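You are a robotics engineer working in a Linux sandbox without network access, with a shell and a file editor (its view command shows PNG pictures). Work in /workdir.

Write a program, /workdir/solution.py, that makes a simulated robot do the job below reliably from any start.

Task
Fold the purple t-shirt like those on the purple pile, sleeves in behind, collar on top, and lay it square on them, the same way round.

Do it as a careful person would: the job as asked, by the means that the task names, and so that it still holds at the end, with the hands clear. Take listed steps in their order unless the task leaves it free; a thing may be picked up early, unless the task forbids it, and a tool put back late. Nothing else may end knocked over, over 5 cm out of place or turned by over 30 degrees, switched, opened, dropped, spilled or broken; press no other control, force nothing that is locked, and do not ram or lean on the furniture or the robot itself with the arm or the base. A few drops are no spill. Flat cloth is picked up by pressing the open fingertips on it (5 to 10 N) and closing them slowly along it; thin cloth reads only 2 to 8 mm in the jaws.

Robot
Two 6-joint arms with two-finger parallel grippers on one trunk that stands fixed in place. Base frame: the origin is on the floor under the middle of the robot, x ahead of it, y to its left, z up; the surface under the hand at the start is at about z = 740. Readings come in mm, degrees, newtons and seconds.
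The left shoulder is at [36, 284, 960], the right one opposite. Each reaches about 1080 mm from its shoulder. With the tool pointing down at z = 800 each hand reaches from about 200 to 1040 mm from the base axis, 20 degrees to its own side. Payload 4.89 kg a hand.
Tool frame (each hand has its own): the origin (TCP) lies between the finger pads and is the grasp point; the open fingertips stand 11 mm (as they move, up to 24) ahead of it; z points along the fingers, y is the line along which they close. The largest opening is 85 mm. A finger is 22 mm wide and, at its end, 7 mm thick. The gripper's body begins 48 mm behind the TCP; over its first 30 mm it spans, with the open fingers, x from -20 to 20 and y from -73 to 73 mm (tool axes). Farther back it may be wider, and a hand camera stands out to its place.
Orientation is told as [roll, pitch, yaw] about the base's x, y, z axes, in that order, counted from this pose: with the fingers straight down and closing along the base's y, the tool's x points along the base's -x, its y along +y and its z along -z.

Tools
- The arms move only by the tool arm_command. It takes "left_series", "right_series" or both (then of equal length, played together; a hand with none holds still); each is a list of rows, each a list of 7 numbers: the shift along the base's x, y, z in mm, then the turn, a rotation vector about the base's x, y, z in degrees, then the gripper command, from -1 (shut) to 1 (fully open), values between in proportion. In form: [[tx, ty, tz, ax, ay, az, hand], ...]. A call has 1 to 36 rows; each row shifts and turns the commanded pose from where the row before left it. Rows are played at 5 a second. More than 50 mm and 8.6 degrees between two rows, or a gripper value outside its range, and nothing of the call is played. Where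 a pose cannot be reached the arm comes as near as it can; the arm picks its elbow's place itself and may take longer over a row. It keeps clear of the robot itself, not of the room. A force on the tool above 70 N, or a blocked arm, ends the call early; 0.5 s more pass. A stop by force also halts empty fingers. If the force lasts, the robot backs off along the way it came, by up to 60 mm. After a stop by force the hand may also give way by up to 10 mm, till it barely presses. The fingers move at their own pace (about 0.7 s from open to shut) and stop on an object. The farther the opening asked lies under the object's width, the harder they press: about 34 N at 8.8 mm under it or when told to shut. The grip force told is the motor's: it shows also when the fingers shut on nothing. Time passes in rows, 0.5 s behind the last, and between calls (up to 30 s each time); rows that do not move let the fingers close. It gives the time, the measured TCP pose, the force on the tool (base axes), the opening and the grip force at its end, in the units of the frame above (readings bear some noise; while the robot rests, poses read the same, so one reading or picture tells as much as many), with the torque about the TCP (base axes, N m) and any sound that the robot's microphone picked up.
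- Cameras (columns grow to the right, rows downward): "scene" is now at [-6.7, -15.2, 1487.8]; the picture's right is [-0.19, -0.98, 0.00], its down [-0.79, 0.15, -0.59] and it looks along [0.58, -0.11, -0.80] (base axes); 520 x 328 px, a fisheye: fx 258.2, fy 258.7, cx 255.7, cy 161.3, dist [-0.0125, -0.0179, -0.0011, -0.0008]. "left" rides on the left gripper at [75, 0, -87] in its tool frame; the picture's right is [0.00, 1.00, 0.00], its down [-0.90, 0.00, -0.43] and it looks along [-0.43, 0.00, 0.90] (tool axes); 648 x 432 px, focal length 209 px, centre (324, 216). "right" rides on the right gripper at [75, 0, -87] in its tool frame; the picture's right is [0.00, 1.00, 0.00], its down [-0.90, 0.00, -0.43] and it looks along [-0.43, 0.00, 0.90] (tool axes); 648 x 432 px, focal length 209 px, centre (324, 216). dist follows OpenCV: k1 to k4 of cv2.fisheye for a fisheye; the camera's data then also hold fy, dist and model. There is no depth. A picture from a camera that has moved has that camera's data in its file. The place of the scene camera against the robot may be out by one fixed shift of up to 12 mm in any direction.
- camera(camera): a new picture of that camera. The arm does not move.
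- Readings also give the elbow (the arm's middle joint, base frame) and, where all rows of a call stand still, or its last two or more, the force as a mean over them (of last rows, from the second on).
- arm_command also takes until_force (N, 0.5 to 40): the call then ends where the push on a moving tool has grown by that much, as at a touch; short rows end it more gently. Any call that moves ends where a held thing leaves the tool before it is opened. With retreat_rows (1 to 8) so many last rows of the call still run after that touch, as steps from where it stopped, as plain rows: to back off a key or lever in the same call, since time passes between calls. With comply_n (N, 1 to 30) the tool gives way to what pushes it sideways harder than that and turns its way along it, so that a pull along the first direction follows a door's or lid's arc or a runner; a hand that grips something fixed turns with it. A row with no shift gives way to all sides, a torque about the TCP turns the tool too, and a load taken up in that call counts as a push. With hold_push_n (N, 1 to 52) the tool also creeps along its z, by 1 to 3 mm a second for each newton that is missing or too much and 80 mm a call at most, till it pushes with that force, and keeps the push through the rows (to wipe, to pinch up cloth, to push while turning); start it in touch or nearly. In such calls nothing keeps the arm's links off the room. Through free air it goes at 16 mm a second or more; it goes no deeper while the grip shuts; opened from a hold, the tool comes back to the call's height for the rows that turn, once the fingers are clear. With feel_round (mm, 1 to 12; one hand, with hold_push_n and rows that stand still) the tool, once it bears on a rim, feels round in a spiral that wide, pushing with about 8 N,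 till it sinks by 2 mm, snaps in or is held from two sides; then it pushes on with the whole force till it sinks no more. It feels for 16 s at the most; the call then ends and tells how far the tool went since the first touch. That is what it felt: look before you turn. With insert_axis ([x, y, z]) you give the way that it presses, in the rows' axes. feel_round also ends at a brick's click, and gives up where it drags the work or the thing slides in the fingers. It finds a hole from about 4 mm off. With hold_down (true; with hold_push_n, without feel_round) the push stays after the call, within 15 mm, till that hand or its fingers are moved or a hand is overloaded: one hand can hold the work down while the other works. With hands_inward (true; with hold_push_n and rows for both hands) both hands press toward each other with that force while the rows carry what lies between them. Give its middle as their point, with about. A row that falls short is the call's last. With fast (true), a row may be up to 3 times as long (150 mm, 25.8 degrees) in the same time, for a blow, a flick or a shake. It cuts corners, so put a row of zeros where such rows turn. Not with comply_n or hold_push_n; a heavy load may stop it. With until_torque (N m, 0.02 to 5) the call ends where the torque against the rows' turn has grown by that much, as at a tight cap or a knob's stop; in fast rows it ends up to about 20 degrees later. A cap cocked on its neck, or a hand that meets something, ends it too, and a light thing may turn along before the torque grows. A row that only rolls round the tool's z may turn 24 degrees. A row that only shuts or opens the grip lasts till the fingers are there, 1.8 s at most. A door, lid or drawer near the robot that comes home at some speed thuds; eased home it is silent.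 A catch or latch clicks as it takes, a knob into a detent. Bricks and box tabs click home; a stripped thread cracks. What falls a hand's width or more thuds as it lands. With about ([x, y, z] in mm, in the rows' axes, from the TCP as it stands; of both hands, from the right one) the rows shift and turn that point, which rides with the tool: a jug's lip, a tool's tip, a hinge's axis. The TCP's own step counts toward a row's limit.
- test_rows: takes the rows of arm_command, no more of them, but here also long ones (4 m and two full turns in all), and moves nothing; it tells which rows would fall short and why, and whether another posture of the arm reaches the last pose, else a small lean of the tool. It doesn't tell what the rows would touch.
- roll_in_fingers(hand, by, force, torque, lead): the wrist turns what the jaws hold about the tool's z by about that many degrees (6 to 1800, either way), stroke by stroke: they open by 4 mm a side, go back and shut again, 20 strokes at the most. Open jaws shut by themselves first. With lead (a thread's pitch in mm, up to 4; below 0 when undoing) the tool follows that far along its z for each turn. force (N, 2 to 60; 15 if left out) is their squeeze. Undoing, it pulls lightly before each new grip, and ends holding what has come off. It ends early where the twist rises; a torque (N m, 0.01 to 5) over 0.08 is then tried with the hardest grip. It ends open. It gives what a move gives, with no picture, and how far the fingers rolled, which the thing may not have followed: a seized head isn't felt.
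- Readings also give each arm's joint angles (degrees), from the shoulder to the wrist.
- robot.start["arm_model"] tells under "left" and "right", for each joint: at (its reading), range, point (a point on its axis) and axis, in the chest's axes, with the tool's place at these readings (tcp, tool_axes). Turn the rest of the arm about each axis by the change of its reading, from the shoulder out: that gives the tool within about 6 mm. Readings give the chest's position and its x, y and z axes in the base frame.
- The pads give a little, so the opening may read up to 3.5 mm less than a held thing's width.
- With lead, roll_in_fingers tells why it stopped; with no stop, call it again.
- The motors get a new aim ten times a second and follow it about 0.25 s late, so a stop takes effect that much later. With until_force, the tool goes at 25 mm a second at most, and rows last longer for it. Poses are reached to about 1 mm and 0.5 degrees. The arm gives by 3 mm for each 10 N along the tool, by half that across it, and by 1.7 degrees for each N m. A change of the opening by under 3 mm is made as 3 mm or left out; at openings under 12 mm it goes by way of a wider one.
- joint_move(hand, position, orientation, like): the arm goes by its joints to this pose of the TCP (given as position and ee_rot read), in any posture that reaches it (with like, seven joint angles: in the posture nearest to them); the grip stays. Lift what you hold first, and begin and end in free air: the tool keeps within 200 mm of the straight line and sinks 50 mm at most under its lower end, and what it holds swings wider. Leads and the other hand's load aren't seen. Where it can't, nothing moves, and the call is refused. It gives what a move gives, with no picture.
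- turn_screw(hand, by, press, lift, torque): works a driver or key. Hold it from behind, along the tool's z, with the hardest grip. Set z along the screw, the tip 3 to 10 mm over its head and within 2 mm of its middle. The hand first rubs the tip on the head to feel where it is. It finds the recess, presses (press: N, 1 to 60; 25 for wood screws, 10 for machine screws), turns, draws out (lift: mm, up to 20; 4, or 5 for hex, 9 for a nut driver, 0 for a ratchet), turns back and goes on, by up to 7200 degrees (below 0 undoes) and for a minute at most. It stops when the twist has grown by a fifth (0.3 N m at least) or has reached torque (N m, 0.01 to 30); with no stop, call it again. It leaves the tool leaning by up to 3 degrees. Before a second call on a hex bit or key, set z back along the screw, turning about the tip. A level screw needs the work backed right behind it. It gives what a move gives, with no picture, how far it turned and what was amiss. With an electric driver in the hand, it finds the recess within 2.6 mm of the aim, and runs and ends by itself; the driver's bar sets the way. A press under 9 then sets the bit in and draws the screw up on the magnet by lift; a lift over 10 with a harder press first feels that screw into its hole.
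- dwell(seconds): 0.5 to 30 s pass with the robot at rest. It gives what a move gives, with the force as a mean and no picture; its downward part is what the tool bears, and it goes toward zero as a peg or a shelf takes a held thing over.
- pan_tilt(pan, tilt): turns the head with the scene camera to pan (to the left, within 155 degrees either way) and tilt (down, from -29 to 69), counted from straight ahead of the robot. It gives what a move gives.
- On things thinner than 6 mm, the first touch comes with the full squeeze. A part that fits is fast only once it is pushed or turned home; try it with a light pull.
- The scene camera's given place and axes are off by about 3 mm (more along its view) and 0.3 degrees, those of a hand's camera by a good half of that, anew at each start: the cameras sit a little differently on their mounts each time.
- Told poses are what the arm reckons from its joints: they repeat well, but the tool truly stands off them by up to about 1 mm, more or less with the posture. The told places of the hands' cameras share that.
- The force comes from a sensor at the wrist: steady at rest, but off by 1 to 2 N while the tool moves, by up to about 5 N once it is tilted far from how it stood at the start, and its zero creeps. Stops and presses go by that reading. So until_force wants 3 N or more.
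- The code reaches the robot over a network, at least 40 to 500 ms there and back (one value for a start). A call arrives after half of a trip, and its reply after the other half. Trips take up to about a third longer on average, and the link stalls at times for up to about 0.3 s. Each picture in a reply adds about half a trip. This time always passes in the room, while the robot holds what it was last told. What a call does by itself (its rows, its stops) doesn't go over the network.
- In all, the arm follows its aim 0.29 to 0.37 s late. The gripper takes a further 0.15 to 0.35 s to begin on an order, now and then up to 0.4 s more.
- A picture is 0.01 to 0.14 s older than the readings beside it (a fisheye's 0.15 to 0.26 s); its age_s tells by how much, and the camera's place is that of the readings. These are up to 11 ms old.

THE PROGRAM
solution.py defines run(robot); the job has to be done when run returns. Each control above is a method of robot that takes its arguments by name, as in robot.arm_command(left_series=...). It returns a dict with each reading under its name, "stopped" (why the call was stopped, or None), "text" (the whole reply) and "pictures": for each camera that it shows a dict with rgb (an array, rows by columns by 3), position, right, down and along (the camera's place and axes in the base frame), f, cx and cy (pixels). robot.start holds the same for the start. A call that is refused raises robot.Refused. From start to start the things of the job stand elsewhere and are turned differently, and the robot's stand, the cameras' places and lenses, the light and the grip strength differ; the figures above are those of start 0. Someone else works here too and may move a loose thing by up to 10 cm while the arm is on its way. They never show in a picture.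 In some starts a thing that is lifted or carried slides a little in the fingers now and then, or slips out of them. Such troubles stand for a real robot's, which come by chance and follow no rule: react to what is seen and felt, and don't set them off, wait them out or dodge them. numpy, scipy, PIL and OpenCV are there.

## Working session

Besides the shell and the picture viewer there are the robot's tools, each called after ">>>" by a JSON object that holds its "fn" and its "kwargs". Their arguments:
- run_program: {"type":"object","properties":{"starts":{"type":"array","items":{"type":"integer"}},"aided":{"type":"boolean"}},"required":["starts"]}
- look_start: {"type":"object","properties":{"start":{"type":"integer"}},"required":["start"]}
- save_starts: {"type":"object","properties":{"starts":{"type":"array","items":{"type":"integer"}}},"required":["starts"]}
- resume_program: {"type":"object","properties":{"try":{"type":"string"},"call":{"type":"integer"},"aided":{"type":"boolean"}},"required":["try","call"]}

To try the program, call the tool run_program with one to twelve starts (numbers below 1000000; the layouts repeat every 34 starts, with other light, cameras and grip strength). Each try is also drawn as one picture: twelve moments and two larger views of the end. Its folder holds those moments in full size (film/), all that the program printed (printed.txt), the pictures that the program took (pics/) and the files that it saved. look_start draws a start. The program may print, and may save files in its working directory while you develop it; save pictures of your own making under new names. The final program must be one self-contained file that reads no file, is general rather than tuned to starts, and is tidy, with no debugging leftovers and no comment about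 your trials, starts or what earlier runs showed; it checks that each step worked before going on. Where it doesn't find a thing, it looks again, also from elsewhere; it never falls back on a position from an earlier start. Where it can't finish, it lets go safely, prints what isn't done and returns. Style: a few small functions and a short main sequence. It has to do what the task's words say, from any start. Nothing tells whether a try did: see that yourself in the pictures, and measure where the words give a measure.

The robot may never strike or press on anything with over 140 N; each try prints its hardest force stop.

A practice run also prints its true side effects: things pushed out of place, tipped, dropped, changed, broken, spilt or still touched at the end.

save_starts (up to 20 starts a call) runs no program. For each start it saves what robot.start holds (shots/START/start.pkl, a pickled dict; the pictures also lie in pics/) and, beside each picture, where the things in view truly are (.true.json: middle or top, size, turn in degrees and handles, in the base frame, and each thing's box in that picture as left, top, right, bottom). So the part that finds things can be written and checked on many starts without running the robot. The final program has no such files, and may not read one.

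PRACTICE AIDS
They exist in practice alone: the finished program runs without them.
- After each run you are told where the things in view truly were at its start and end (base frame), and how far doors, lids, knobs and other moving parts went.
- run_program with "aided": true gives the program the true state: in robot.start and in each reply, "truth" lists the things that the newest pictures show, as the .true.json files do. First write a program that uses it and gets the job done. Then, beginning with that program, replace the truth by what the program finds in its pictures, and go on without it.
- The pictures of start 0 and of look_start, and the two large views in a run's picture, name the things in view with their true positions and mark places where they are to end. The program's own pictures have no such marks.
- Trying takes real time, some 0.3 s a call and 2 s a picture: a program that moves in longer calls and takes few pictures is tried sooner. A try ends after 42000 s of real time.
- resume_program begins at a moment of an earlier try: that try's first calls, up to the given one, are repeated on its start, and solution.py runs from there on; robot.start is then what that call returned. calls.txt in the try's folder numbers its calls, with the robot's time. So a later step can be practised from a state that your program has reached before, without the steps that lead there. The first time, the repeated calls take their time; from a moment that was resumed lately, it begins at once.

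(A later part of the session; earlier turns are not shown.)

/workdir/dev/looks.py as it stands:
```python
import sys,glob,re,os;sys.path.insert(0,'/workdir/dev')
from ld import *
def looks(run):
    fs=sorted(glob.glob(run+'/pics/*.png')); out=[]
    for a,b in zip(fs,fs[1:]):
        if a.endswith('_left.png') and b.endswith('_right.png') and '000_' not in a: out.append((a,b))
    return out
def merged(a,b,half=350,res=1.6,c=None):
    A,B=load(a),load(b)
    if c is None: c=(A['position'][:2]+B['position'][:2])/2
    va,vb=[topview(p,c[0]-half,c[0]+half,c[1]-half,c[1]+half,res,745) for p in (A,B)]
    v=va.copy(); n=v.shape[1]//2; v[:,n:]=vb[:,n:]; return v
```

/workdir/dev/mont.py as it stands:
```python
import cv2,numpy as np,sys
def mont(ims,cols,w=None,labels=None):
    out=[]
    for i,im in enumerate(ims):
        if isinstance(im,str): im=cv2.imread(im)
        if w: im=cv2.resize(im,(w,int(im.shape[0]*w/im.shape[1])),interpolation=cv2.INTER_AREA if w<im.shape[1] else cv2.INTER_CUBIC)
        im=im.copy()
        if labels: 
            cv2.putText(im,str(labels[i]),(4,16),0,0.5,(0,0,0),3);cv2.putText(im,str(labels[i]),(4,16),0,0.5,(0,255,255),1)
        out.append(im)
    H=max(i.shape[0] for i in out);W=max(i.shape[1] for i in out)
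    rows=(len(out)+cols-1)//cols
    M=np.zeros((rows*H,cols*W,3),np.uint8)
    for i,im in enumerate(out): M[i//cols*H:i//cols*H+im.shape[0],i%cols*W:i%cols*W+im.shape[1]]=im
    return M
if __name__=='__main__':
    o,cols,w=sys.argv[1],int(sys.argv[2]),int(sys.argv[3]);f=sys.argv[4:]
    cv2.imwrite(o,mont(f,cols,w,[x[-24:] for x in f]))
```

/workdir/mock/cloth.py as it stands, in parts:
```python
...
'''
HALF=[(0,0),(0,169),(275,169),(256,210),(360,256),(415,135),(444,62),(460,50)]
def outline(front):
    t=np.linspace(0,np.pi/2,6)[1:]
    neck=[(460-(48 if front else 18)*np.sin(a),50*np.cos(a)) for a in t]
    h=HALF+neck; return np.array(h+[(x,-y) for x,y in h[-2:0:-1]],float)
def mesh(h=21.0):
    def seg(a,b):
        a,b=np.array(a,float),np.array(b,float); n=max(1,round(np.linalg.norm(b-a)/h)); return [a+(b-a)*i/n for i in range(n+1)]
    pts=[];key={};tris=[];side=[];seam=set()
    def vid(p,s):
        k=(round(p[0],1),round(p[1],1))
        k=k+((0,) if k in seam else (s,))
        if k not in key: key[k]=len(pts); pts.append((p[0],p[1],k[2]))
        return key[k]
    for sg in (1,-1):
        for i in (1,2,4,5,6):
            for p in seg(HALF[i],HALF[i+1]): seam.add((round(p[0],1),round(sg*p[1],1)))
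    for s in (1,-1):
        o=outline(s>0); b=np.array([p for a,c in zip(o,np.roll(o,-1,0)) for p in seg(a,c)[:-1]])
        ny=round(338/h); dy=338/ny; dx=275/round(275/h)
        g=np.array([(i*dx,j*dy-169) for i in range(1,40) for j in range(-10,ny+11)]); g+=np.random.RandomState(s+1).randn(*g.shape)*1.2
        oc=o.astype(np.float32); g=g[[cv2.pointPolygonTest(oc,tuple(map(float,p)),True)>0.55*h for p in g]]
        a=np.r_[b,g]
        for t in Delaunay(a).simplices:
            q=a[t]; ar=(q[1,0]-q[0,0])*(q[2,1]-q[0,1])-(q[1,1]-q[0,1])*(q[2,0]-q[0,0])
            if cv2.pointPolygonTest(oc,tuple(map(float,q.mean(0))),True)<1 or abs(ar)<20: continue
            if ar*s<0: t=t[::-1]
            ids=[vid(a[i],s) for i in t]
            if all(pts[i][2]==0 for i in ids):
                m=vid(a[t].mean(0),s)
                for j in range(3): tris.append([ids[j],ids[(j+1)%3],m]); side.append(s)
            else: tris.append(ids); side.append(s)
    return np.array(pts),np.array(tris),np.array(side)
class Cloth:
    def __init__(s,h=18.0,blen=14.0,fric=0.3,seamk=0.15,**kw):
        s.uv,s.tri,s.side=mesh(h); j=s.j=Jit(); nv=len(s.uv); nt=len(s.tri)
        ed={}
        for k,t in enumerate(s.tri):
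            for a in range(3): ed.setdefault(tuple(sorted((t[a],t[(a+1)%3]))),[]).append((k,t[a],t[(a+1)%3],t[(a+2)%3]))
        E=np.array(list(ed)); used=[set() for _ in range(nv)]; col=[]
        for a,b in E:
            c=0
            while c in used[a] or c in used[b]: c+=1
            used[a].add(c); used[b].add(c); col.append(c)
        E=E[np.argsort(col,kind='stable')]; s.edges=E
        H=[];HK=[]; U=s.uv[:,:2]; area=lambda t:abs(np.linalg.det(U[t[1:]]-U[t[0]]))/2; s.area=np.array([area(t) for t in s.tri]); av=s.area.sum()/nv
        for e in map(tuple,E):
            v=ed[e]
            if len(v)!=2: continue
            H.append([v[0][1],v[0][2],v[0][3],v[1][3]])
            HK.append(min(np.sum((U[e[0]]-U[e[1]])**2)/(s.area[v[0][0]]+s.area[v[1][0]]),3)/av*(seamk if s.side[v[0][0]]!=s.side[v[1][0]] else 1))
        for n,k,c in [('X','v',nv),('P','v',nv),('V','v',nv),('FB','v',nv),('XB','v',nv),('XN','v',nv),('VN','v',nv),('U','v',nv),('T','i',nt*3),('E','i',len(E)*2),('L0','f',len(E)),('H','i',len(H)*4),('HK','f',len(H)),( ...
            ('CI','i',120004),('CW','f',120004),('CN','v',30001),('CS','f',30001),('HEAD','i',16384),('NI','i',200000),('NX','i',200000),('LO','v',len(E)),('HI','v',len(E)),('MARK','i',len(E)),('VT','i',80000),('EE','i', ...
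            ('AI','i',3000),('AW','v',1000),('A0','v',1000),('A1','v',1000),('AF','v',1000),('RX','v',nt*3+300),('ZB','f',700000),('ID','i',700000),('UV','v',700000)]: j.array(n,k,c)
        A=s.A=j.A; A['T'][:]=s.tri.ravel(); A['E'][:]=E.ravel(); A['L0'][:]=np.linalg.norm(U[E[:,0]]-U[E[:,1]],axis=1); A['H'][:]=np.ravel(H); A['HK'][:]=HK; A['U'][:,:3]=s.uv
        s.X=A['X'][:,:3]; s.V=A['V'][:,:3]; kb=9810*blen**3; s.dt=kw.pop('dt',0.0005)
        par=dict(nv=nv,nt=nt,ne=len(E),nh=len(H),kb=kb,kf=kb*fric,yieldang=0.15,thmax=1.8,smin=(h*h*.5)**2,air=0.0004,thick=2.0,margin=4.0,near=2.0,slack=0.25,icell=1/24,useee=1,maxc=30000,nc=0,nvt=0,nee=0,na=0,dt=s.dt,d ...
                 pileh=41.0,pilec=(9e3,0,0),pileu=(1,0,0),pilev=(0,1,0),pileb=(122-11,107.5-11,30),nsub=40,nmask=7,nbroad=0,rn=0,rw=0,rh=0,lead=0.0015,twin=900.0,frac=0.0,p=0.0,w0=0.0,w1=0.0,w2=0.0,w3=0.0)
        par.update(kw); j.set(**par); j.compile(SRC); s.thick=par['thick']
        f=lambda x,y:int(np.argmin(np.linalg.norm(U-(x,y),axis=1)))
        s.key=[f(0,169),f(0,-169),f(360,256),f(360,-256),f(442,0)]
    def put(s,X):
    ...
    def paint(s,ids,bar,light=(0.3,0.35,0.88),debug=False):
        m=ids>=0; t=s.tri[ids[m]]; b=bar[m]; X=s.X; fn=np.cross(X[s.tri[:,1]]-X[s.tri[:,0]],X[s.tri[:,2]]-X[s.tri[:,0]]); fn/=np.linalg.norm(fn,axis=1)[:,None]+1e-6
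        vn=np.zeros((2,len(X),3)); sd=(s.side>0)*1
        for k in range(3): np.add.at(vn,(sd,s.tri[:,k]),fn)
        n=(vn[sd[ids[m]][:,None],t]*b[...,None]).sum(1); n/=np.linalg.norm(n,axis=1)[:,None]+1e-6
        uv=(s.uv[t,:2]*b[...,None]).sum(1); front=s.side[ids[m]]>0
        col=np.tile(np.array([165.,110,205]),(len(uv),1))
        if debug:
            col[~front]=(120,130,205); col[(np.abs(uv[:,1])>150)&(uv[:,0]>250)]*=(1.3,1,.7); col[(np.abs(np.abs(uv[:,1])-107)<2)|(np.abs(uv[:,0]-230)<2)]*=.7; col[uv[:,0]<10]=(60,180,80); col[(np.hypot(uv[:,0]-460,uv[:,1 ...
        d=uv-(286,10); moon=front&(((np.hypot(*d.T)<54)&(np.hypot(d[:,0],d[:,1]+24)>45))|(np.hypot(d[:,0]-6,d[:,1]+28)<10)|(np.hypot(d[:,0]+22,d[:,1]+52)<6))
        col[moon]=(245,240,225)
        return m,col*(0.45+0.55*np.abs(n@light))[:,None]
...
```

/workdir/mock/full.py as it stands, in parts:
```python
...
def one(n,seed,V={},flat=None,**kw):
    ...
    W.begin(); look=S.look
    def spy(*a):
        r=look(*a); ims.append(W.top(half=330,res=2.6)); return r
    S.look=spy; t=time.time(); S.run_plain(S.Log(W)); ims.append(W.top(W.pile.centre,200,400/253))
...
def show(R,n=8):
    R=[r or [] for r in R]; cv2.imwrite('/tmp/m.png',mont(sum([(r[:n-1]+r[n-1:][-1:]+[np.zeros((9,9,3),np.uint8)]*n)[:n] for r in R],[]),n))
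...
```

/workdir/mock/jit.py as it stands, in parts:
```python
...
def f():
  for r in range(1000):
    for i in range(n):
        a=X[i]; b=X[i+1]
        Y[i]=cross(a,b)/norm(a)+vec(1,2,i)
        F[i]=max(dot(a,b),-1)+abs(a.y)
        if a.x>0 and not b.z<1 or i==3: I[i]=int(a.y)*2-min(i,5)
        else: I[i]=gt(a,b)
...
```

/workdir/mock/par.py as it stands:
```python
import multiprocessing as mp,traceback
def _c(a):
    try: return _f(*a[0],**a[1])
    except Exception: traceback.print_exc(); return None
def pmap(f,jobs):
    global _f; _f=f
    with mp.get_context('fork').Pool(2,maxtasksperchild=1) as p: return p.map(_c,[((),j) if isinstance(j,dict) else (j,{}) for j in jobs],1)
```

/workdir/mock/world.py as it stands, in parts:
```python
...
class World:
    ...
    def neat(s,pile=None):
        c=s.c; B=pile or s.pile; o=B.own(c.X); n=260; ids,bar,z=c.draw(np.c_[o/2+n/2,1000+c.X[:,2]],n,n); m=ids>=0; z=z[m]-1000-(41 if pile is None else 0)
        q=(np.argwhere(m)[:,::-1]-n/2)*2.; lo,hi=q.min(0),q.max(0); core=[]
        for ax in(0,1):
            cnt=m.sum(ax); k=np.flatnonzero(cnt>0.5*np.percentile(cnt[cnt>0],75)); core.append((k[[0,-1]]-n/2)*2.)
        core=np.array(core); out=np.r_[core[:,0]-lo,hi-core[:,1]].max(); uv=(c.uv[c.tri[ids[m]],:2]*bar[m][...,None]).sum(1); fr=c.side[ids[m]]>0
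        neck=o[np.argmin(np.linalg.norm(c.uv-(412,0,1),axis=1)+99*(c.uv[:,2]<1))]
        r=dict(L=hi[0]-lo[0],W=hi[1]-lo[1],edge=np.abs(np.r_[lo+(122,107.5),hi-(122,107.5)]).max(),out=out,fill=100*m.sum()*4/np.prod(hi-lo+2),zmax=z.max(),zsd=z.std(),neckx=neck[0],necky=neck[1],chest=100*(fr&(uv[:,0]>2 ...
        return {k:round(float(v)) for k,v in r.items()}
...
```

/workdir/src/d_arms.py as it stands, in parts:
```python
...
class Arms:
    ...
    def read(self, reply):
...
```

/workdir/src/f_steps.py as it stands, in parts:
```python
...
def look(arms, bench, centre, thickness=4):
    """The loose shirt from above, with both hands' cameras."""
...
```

```bash
cd /workdir; python3 - <<'E'
import re
s=open('mock/cloth.py').read()
s=s.replace("HALF=[(0,0),(0,169),(275,169),(256,210),(360,256),(415,135),(444,62),(460,50)]","HALF=[(0,0),(0,166),(272,167),(263,208),(356,260),(439,135),(463,72),(474,54)]")
s=s.replace("neck=[(460-(48 if front else 18)*np.sin(a),50*np.cos(a)) for a in t]","neck=[(474-(50 if front else 14)*np.sin(a),54*np.cos(a)) for a in t]")
s=s.replace("ny=round(338/h); dy=338/ny; dx=275/round(275/h)","ny=round(333/h); dy=333/ny; dx=272/round(272/h)").replace("(i*dx,j*dy-169)","(i*dx,j*dy-166.5)")
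s=s.replace("s.key=[f(0,169),f(0,-169),f(360,256),f(360,-256),f(442,0)]","s.key=[f(0,166),f(0,-166),f(356,260),f(356,-260),f(460,0)]")
s=s.replace("d=uv-(286,10); moon=front&(((np.hypot(*d.T)<54)&(np.hypot(d[:,0],d[:,1]+24)>45))","d=uv-(300,0); moon=front&(((np.hypot(*d.T)<56)&(np.hypot(d[:,0],d[:,1]+26)>45))")
s=s.replace("np.hypot(uv[:,0]-460,uv[:,1]*.8)<58)&(uv[:,0]>np.where(front,400,430))","np.hypot(uv[:,0]-474,uv[:,1]*.8)<60)&(uv[:,0]>np.where(front,412,446))")
open('mock/cloth.py','w').write(s)
s=open('mock/world.py').read()
s=s.replace("c.uv-(412,0,1)","c.uv-(424,0,1)")
open('mock/world.py','w').write(s)
s=open('mock/full.py').read()
s=s.replace("def spy(*a):\n        r=look(*a)","def spy(*a,**k):\n        r=look(*a,**k)")
open('mock/full.py','w').write(s)
E
rm -f /tmp/heap_*.npy /tmp/m.png
cat > /tmp/r1.py <<'E'
import sys;sys.path.insert(0,'/workdir/mock')
from full import *
show(pmap(one,[dict(n=n,seed=s,flat=1,V={}) for n,s in((0,1),(2,2),(1,3),(19,4))]))
E
time python3 /tmp/r1.py; grep -h "^==" /tmp/mock_0_1.txt /tmp/mock_2_2.txt | cut -c1-220
```

```text
0 1 t=77 real=58 [] {'L': 208, 'W': 190, 'edge': 24, 'out': 10, 'fill': 89, 'zmax': 62, 'zsd': 12, 'neckx': 52, 'necky': 31, 'chest': 80}
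2 2 t=132 real=85 [] {'L': 206, 'W': 218, 'edge': 20, 'out': 26, 'fill': 78, 'zmax': 73, 'zsd': 16, 'neckx': 72, 'necky': -29, 'chest': 74}
1 3 t=148 real=93 [(39.8, 'pressed into table left'), (40.1, 'pulling hard left 8'), (40.1, 'pressed into table left'), (40.6, 'pulling hard left 12'), (40.6, 'pressed into table left'), (40.9, 'pulling hard left 8'), (40.9, 'pressed into table left'), (41.4, 'pulling hard left 8'), (41.4, 'pressed into table left'), (124.9, 'hands collide -2')] {'L': 180, 'W': 218, 'edge': 52, 'out': 34, 'fill': 73, 'zmax': 84, 'zsd': 16, 'neckx': 75, 'necky': 29, 'chest': 93}
19 4 t=144 real=80 [(122.8, 'hands collide -0')] {'L': 216, 'W': 214, 'edge': 16, 'out': 14, 'fill': 85, 'zmax': 62, 'zsd': 11, 'neckx': 71, 'necky': 8, 'chest': 88}
== LOOK 0 area 167487.5 print 4575.0 support 1601 Box(centre=array([847.3,  11.2]), heading=np.float64(150.15277550979584), length=0, width=0)
== side 1 [0.  0.  0.1 0.  0.  0. ]
== side -1 [0.  0.  0.1 0.  0.  0. ]
== plan 0.1835331960247165 Box(centre=array([802., -43.]), heading=np.int64(150), length=0, width=0) 1 ['left', 'right']
== crease 0.077 -144 bent 1.7
== second: middle 90.0 neck [453.  90.] 0.89 seam 251 tip [364. 250.]
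== grips ('left', 'right') [353. 132.  24.  44.] [ 339. -111.   24.  -25.]
== strip Box(centre=array([627. ,  81.5]), heading=np.float64(153.24598117213478), length=np.float64(454.16386284761614), width=np.float64(175.3930215083225)) out 11.0 off [224.5   8.4] widths [193. 188. 173. 174. 176.]
== slide 0 0.0 {'left': np.float64(452.11792571985984), 'right': np.float64(447.13695429439525)}
== hem 18.633770367054584 [-83.7  97.6]
== faults: moon [-48.   8.] turn -5 out 5 creases 0.172
== packet Box(centre=array([712. ,  29.5]), heading=np.float64(333.61995663601255), length=np.float64(216.96161880898595), width=np.float64(186.63976860617896)) ['it is not smooth']
== pile Box(centre=array([ 502.2, -313.9]), heading=np.float64(13.392628545849123), length=np.float64(242.81258526582), width=np.float64(212.68288753103613))
== corners {'left': array([107.4,  82. ]), 'right': array([109.1, -82. ])}
== faults: moon [-68.  18.] turn -1 out 17 creases 0.199
== END ['a part sticks out', 'it is not smooth']
== LOOK 0 area 167450.0 print 0.0 support 1569 Box(centre=array([829.7, 156.7]), heading=np.float64(156.9813222171775), length=0, width=0)
== holds [(np.float64(0.3), 440), (np.float64(2.1), 400), (np.float64(2.1), 490), (np.float64(2.8), 400), (np.float64(9.6), 510)]
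== print pixels 403
== lay 0.7 Box(centre=array([792., 209.]), heading=np.int64(165), length=0, width=0) -1 263.0835827666408
== LOOK 1 area 150887.5 print 4443.75 support 1200 Box(centre=array([416.6, 308.3]), heading=np.float64(345.1394978307582), length=0, width=0)
== side 1 [0.9 0.  1.9 1.2 0.2 0.1]
== side -1 [0.2 0.  2.  1.2 0.  0.1]
== holds [(np.float64(2.0), 490), (np.float64(6.7), 400), (np.float64(6.8), 400), (np.float64(7.0), 400), (np.float64(9.5), 510)]
== print pixels 7
== lay 0.2 Box(centre=array([392., 309.]), heading=np.int64(-15), length=0, width=0) 1 305.2722859507326
== LOOK 2 area 160906.25 print 4568.75 support 1278 Box(centre=array([362.1, 316.6]), heading=np.float64(345.2720132784839), length=0, width=0)
== side 1 [0.  0.  0.2 0.  0.  0. ]
== side -1 [0.  0.  0.2 0.  0.  0. ]
== plan 2.037729081609114 Box(centre=array([767., 459.]), heading=np.int64(240), length=0, width=0) -1 ['right', 'left']
== crease -0.009 113 bent 1.9
== second: middle 89.0 neck [453. -89.] 0.87 seam 245 tip [ 359. -249.]
== grips ('right', 'left') [ 349. -130.   24.  -38.] [339. 110.  24.  19.]
== strip Box(centre=array([662.1, 268.9]), heading=np.float64(239.89463473752508), length=np.float64(454.46887259144046), width=np.float64(180.3896629703232)) out 7.0 off [228.   -8.6] widths [186. 184. 180. 180. 178.]
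== slide 225 1.8181775983971211 {'left': np.float64(446.3008210688601), 'right': np.float64(452.46499588846495)}
== hem 15.599575428822908 [-92.3  95.4]
== faults: moon [-47. -32.] turn 1 out 7 creases 0.251
== packet Box(centre=array([604.8, 186.4]), heading=np.float64(417.3872972993101), length=np.float64(227.94681118466667), width=np.float64(212.4008892050314)) ['its collar is not in the middle', 'it is not smooth']
== pile Box(centre=array([ 474.6, -191.7]), heading=np.float64(3.723278956163246), length=np.float64(241.48511492637996), width=np.float64(211.6652197361064))
== corners {'left': array([88.4, 82. ]), 'right': array([116.6, -82. ])}
== END ['its print is not on top']
real	2m50.392s
user	5m23.245s
sys	0m2.471s
```

```bash
cd /workdir; ls -la /tmp/m.png; grep -n "HALF=" mock/cloth.py; ls runs | tail -5
```

```text
-rw-r--r-- 1 agent agent 727402 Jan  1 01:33 /tmp/m.png
275:HALF=[(0,0),(0,166),(272,167),(263,208),(356,260),(439,135),(463,72),(474,54)]
012_start26
012_start30
012_start4
012_start5
012_start8
```

View /tmp/m.png

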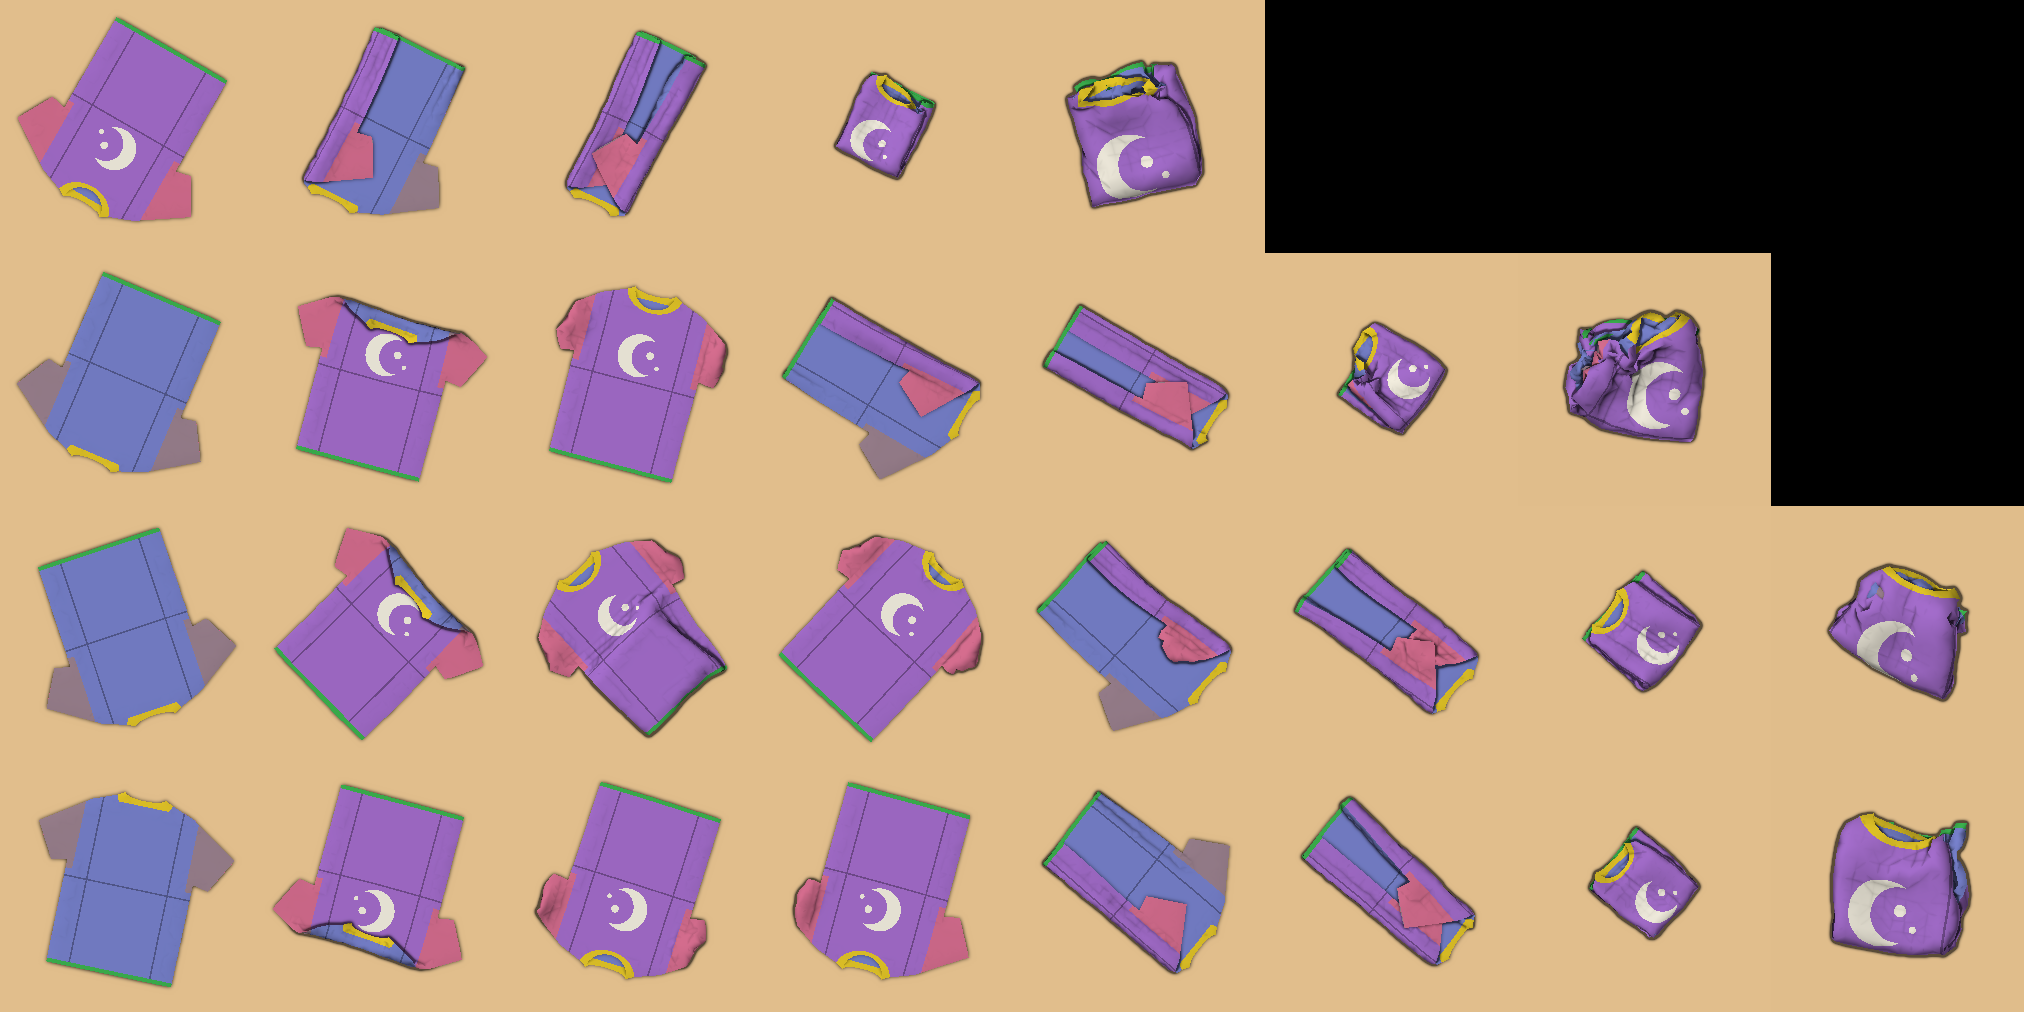

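```bash
cd /workdir; for s in 0 30 2 5 8 11 15 17 22 24 26 4; do echo "--- $s"; grep -h "^==" runs/012_start$s/log.txt | grep -v -E "LOOK|holds|print pixels|== lay |== side|tries" | cut -c1-200 | head -14; done; cat dev/ov.py dev/ov2.py dev/seq.py
```

```text
--- 0
== hold 330 [454.  44. 650. -15.] [417.  76. 215. 110.] 0.0
== hold 450 [398. 256. 567.   8.] [  20.  160.   83. -134.] 0.0
== hold 400 [585. 336. 638. -31.] [ 401. -129.   31. -152.] 0.0
== plan 0.5174116431295182 Box(centre=array([746.1, -24.5]), heading=np.int64(170), length=0, width=0)
== second Box(centre=array([748.2, -31.8]), heading=np.float64(169.89407282262346), length=0, width=0) edge [-98.9 -97.4] smooth 0.16666666666666666 area 131518.75
== TROUBLE the first side is not folded straight
== hold 400 [365. 177. 774. 115.] [ 414. -138.    1. -149.] 0.010896705887219593
== plan 0.5174116431295182 Box(centre=array([746.1, -24.5]), heading=np.int64(170), length=0, width=0)
== second Box(centre=array([750.3, -34.9]), heading=np.float64(165.99419293644954), length=0, width=0) edge [ -97.8 -130.7] smooth 1.0 area 132368.75
== grips ('left', 'right') [ 349. -115.    3.  -45.] [347.  84.  17.  20.]
== strip Box(centre=array([542. ,  19.7]), heading=np.float64(170.72603569043844), length=np.float64(449.5779200614764), width=np.float64(226.11772140251404)) out 22.442021493188463 off [215.3  -2.5]
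== slide 0 0.0 {'left': np.float64(427.1314243060451), 'right': np.float64(447.8228066899514)} {'left': np.float64(-90.0), 'right': np.float64(90.0)}
== hem 2.6016115161294553 [-115.2  115.4]
== packet Box(centre=array([644. ,   7.2]), heading=np.float64(346.8313014933761), length=np.float64(228.78400696498755), width=np.float64(238.71785931808165)) out 3.022085291256758 print 4237.5 [-61.
--- 30
== hold 330 [348.  98. 506. -30.] [416.  83. 214. 109.] 0.0
== hold 450 [618. 315. 779. 117.] [  24. -129.   10.  126.] 0.020083940875781314
== plan 0.26325456040776474 Box(centre=array([736. , -27.4]), heading=np.int64(170), length=0, width=0)
== second Box(centre=array([733.5, -14.3]), heading=np.float64(173.56527500655565), length=0, width=0) edge [-115.3  -90.6] smooth 0.41025641025641024 area 131893.75
== grips ('left', 'right') [ 336. -119.   56.  -72.] [331.  87.  56.  40.]
== strip Box(centre=array([515.2,  19.7]), heading=np.float64(172.36395894022144), length=np.float64(447.4894669529394), width=np.float64(209.21962793555522)) out 15.034420106160724 off [220.7  -9.3]
== slide 0 0.0 {'left': np.float64(431.97682134951754), 'right': np.float64(431.86748333291564)} {'left': np.float64(-82.60981396777761), 'right': np.float64(82.60981396777761)}
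== missed
== strip Box(centre=array([511.9,  21.3]), heading=np.float64(172.25858210347434), length=np.float64(447.6056986654743), width=np.float64(210.41259744267012)) out 18.099372283189325 off [224.2 -10.5]
== slide 0 0.0 {'left': np.float64(434.62987396963587), 'right': np.float64(423.32308934399066)} {'left': np.float64(-83.20629872133506), 'right': np.float64(83.20629872133506)}
== missed
== strip Box(centre=array([512.4,  21.4]), heading=np.float64(172.32440122816706), length=np.float64(446.33541264562365), width=np.float64(211.2446099634225)) out 18.56670817557182 off [223.7 -10.7]
== slide 0 0.0 {'left': np.float64(434.40921181508565), 'right': np.float64(418.3280619489866)} {'left': np.float64(-83.62230498171125), 'right': np.float64(83.62230498171125)}
== TROUBLE the cloth slipped, or a hand was stopped
--- 2
== hold 330 [376. 178. 574. 120.] [422.  74. 218. 110.] 0.0
== hold 330 [490. 323. 751.  -1.] [   7.   23.  395. -127.] 0.0
== hold 330 [647. 499. 756.  36.] [  -1. -147.  433.   45.] 0.0
== hold 330 [775. 522. 777.  19.] [  -5. -178.  445.   47.] 0.0
== hold 330 [748. 518. 752.  22.] [  45. -160.  352.  230.] 0.0
--- 5
== hold 330 [430. 117. 616.  27.] [420.  77. 216. 110.] 0.0
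== hold 330 [606. 332. 735. -52.] [  69.  131.  382. -127.] 0.0
== hold 400 [563. 335. 771.  -2.] [  20. -151.  415. -129.] 0.0
== hold 400 [762. 346. 565.  21.] [ 10. 155. 390. 128.] 0.0
== plan 1.2869048507810867 Box(centre=array([788., 349.]), heading=np.int64(230), length=0, width=0)
== second Box(centre=array([803. , 338.1]), heading=np.float64(225.67515402044936), length=0, width=0) edge [ -83.6 -116. ] smooth 0.0 area 134556.25
== TROUBLE the first side is not folded straight
--- 8
== hold 330 [531. 114. 447. -70.] [315.  40. 356. 238.] 0.0
== hold 330 [672. 213. 465. -26.] [  74. -129.  230.  146.] 0.0
== hold 400 [756. 322. 731. -42.] [ 383. -129.   19. -158.] 0.0
== hold 400 [448. 479. 355. 103.] [401. 119.  18. 173.] 0.0
== hold 400 [469. 496. 363. 122.] [400.  94.  18. 164.] 0.0
--- 11
== hold 330 [473. 104. 673.  50.] [418.  82. 213. 114.] 0.0
== hold 450 [474. 255. 423.  69.] [ 34. 131.  38. -62.] 0.0
== hold 450 [833. 116. 615.  -2.] [  21. -147.   23.  100.] 0.0
== hold 400 [843. 318. 583. 130.] [ 83. 137. 403. 128.] 0.0
== plan 1.0504714721178432 Box(centre=array([777., 343.]), heading=np.int64(230), length=0, width=0)
== second Box(centre=array([739.5, 377.7]), heading=np.float64(235.9211203961357), length=0, width=0) edge [-162.9 -104.1] smooth 0.23076923076923078 area 136543.75
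== TROUBLE the first side is not folded straight
--- 15
== hold 330 [546.  95. 733.  10.] [420.  73. 230. 150.] 0.0
== hold 450 [809. 181. 762. -48.] [  18. -124.    4.  109.] 0.0
== hold 400 [556. 274. 664. -80.] [  18. -151.  387. -118.] 0.0
== plan 0.9995829008507424 Box(centre=array([816.6, 349.8]), heading=np.int64(210), length=0, width=0)
== second Box(centre=array([798.3, 360.5]), heading=np.float64(214.0294612088112), length=0, width=0) edge [ -88.7 -117.4] smooth 0.0 area 134712.5
== TROUBLE the first side is not folded straight
== hold 400 [765. 436. 402. 199.] [   7. -155.  440. -152.] 0.0
--- 17
== hold 330 [ 418.   48.  559. -101.] [421.  81. 217. 105.] 0.0
== hold 450 [784. 122. 567. -37.] [  19. -151.   91.  108.] 0.0
== hold 400 [399. 269. 692.  43.] [ 34. 159. 403. 127.] 0.0
== hold 400 [929. 222. 694. -96.] [  7. 156. 400. 122.] 0.010518962873899007
== hold 400 [919. 268. 728. -75.] [  4. 145. 395. 113.] 0.0
== plan 0.0025668884600886276 Box(centre=array([765.4, 193. ]), heading=np.int64(190), length=0, width=0)
== second Box(centre=array([718. , 120.6]), heading=np.float64(171.47493316671955), length=0, width=0) edge [-177.4  -47.3] smooth 0.0 area 123125.0
== TROUBLE the first side is not folded straight
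--- 22
== hold 330 [402.  13. 577. -96.] [420.  79. 216. 109.] 0.0
== hold 450 [595. 285. 762.  87.] [  21. -126.   16.  134.] 0.0
== hold 400 [ 483.  236.  630. -118.] [403. 132.  19. 132.] 0.0
== hold 400 [ 894.  168.  693. -174.] [ 414. -121.   20. -159.] 0.0
== hold 400 [ 900.  189.  706. -159.] [ 416. -127.   20. -156.] 0.0
--- 24
== hold 330 [ 468.  -19.  536. -213.] [400.  49. 283. 218.] 0.0
== hold 330 [674.  96. 341. 117.] [ 167.  157.   27. -146.] 0.0
== hold 400 [ 562.  278.  634. -112.] [ 416. -133.   20. -152.] 0.0
== hold 400 [673. 297. 629. -84.] [ 411. -129.   30. -167.] 0.0
== hold 400 [678. 364. 465.  22.] [413. 135.  10. 147.] 0.0
== plan 0.08901098662236068 Box(centre=array([783., -40.]), heading=np.int64(150), length=0, width=0)
== second Box(centre=array([776.5,  -7.2]), heading=np.float64(153.53635278642966), length=0, width=0) edge [ -82.1 -110.6] smooth 0.0 area 134068.75
== TROUBLE the first side is not folded straight
--- 26
== hold 330 [347. 126. 541.  52.] [422.  75. 216. 106.] 0.0
== hold 450 [530. 386. 318. 180.] [  29.  136.   11. -158.] 0.0
== hold 400 [707. 185. 344.  69.] [ 28. 150. 410. 132.] 0.0
== hold 400 [523. 536. 312. 192.] [  14. -153.  416. -115.] 0.0
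== hold 400 [503. 532. 312. 181.] [  16. -155.  415. -121.] 0.0
--- 4
== hold 330 [399. 105. 583.   7.] [422.  70. 229. 149.] 0.0
== hold 450 [321. 226. 547.  90.] [  28.  143.  123. -102.] 0.22222660212124482
== hold 450 [336.  73. 576.  57.] [  77.   90.   18. -144.] 0.0
== hold 400 [694.  38. 304. 145.] [ 405. -134.    2. -155.] 0.007537935860455036
== hold 400 [713.  38. 308. 134.] [ 411. -133.   -4. -158.] 0.03213664889335632
== TROUBLE a pinch missed the cloth
import sys,re,pickle;sys.path[:0]=['/workdir/dev','/workdir/mock']
from seq import *
import pinches as PN
def srcmod():
    g={'say':lambda *a:None,'V':{}}
    exec(''.join(open(f).read() for f in sorted(glob.glob('/workdir/src/*.py'))),g); return type('S',(),{k:(staticmethod(v) if callable(v) and not isinstance(v,type) else v) for k,v in g.items() if not k.startswith('__')})
S=srcmod()
def pic(f):
    p=load(f); return p
def bench_of(run,full=False):
    ps=[load(f) for f in sorted(glob.glob(run+'/pics/*.png'))[:4]][::-1]
    table=S.find_table(ps); pile=next(filter(None,(S.find_pile(p,np.array([600.,0]),800) for p in ps)))
    if full: return S.Bench(table,pile)
    b=S.Bench.__new__(S.Bench); b.table,b.pile=table,pile; return b
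def sights(run):
    f=run+'/sights.pkl'
    b=bench_of(run); out=[]
    for a,c in looks(run):
        A,B=load(a),load(c)
        if A['position'][2]<1150: continue
        cen=(A['position'][:2]+B['position'][:2])/2
        out.append((a,c,S.sight_of([A,B],b,cen,4)))
    return out
def truths(run):
    """truth at each left+right look: hem0 hem1 sl2 sl3 neck"""
    out=[];T=None;last=''
    for l in open(run+'/log.txt'):
        m=re.match(r'\s+T ([-\d |]+) N ([-\d ]+)',l)
        if m: T=np.array([q.split() for q in m[1].split('|')]+[m[2].split()],float)
        if l.startswith('#'):
            if 'camera right' in l and 'camera left' in last: out.append(T)
            last=l
    return dict(zip([a for a,b in looks(run)],out))
def draw(a,b,s,frame=None,marks=(),half=330,res=2.4,polys=(),T=None):
    c=s.centre; im=merged(a,b,half,res,c)[...,::-1].copy()
    px=lambda q:np.c_[(c[1]+half-np.atleast_2d(q)[:,1])/res,(c[0]+half-np.atleast_2d(q)[:,0])/res].astype(np.int32)
    if frame is not None: cv2.polylines(im,[px(frame.place(S.PATTERN))],True,(0,255,0),1)
    for p in polys: cv2.polylines(im,[px(p)],True,(255,255,0),1)
    for m in marks: cv2.circle(im,tuple(map(int,px(m[:2])[0])),4,(0,0,255),-1)
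    if T is not None:
        for q,col in zip(T,[(255,0,0),(255,160,0),(0,140,255),(0,255,255),(255,255,255)]): cv2.drawMarker(im,tuple(map(int,px(q[:2])[0])),col,cv2.MARKER_TILTED_CROSS,9,2)
    return im
if __name__=='__main__':
    b=sys.argv[1]; ims=[];lab=[];N=6
    for sid in sys.argv[2:]:
        r='runs/%s_start%s'%(b,sid); P=PN.pinches(r); row=[];l=[];TT=truths(r)
        for a,c,s in sights(r)[:N]:
            if s is None: continue
            fr=s.fit(); row.append(draw(a,c,s,None,[h[0] for n,i,lk,h,w in P if lk[0]==a],T=TT.get(a),half=300,res=1.9)); l.append('%s %s %.0f'%(sid,a[-12:-9],s.support(fr)))
        ims+=row+[np.zeros((9,9,3),np.uint8)]*(N-len(row)); lab+=l+['']*(N-len(l))
    cv2.imwrite('/tmp/m.png',mont(ims,N,None,lab))
import sys;sys.path[:0]=['/workdir/dev']
from ov import *
import time
def alls(b,ids):
    for sid in ids:
        r='runs/%s_start%s'%(b,sid); TT=truths(r) if os.path.exists(r+'/log.txt') else {}
        for a,c,s in sights(r):
            if s is not None: yield sid,a,c,s,TT.get(a)
def mark_creases(im,s,half,res):
    q=s.points[s.creased]; c=s.centre; p=np.c_[(c[1]+half-q[:,1])/res,(c[0]+half-q[:,0])/res].astype(int); p=p[((p>=0)&(p<im.shape[0])).all(1)]; im[p[:,1],p[:,0]]=(0,0,0)
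if __name__=='__main__':
    ims=[];lab=[]
    for sid,a,c,s,T in alls(sys.argv[1],sys.argv[2:]):
        if s.print_area<500 or a[-12:-9]=='006': continue
        fr=s.fit(); im=draw(a,c,s,fr,T=T,half=320,res=2.5,polys=[s.chest.place([(300,0),(460,0)])] if s.chest else []); mark_creases(im,s,320,2.5)
        ims.append(im); lab.append('%s %s %.0f c%.0f'%(sid,a[-12:-9],s.support(fr),100*s.creases(S.Box(fr.place((280,0)),fr.heading,200,240))))
    cv2.imwrite('/tmp/m.png',mont(ims,7,None,lab))
import sys,re;sys.path[:0]=['/workdir/dev','/workdir/mock']
from looks import *
def top(p,c,half,res,z): return topview(p,c[0]-half,c[0]+half,c[1]-half,c[1]+half,res,z)[...,::-1].copy()
def pile_of(run):
    m=re.findall(r'== pile Box\(centre=array\(\[\s*([-\d.]+)\s*,\s*([-\d.]+)\s*\]\), heading=(?:np.float64\()?([-\d.]+)',open(run+'/log.txt').read())
    return tuple(map(float,m[-1])) if m else None
if __name__=='__main__':
    b=sys.argv[1]; runs=['runs/%s_start%s'%(b,s) for s in sys.argv[2:]] or sorted(glob.glob('runs/%s_start*'%b),key=lambda r:int(r.split('start')[1])); ims=[];lab=[];N=7
    for r in runs:
        L=looks(r)[1:]; row=[merged(a,b,340,2.4)[...,::-1] for a,b in L]; l=[r.split('start')[1]+' '+a[-12:-9] for a,b in L]
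        P=pile_of(r)
        if P: row.append(top(load(sorted(glob.glob(r+'/pics/*right.png'))[-1]),P,190,380/283,795)); l.append('end')
        row=row[-N:]; l=l[-N:]; ims+=row+[np.zeros((9,9,3),np.uint8)]*(N-len(row)); lab+=l+['']*(N-len(l))
    cv2.imwrite('/tmp/m.png',mont(ims,N,None,lab))
```

```bash
cd /workdir; rm -f /tmp/m.png; python3 dev/seq.py 012; ls -la /tmp/m.png
```

```text
-rw-r--r-- 1 agent agent 8356253 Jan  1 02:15 /tmp/m.png
```

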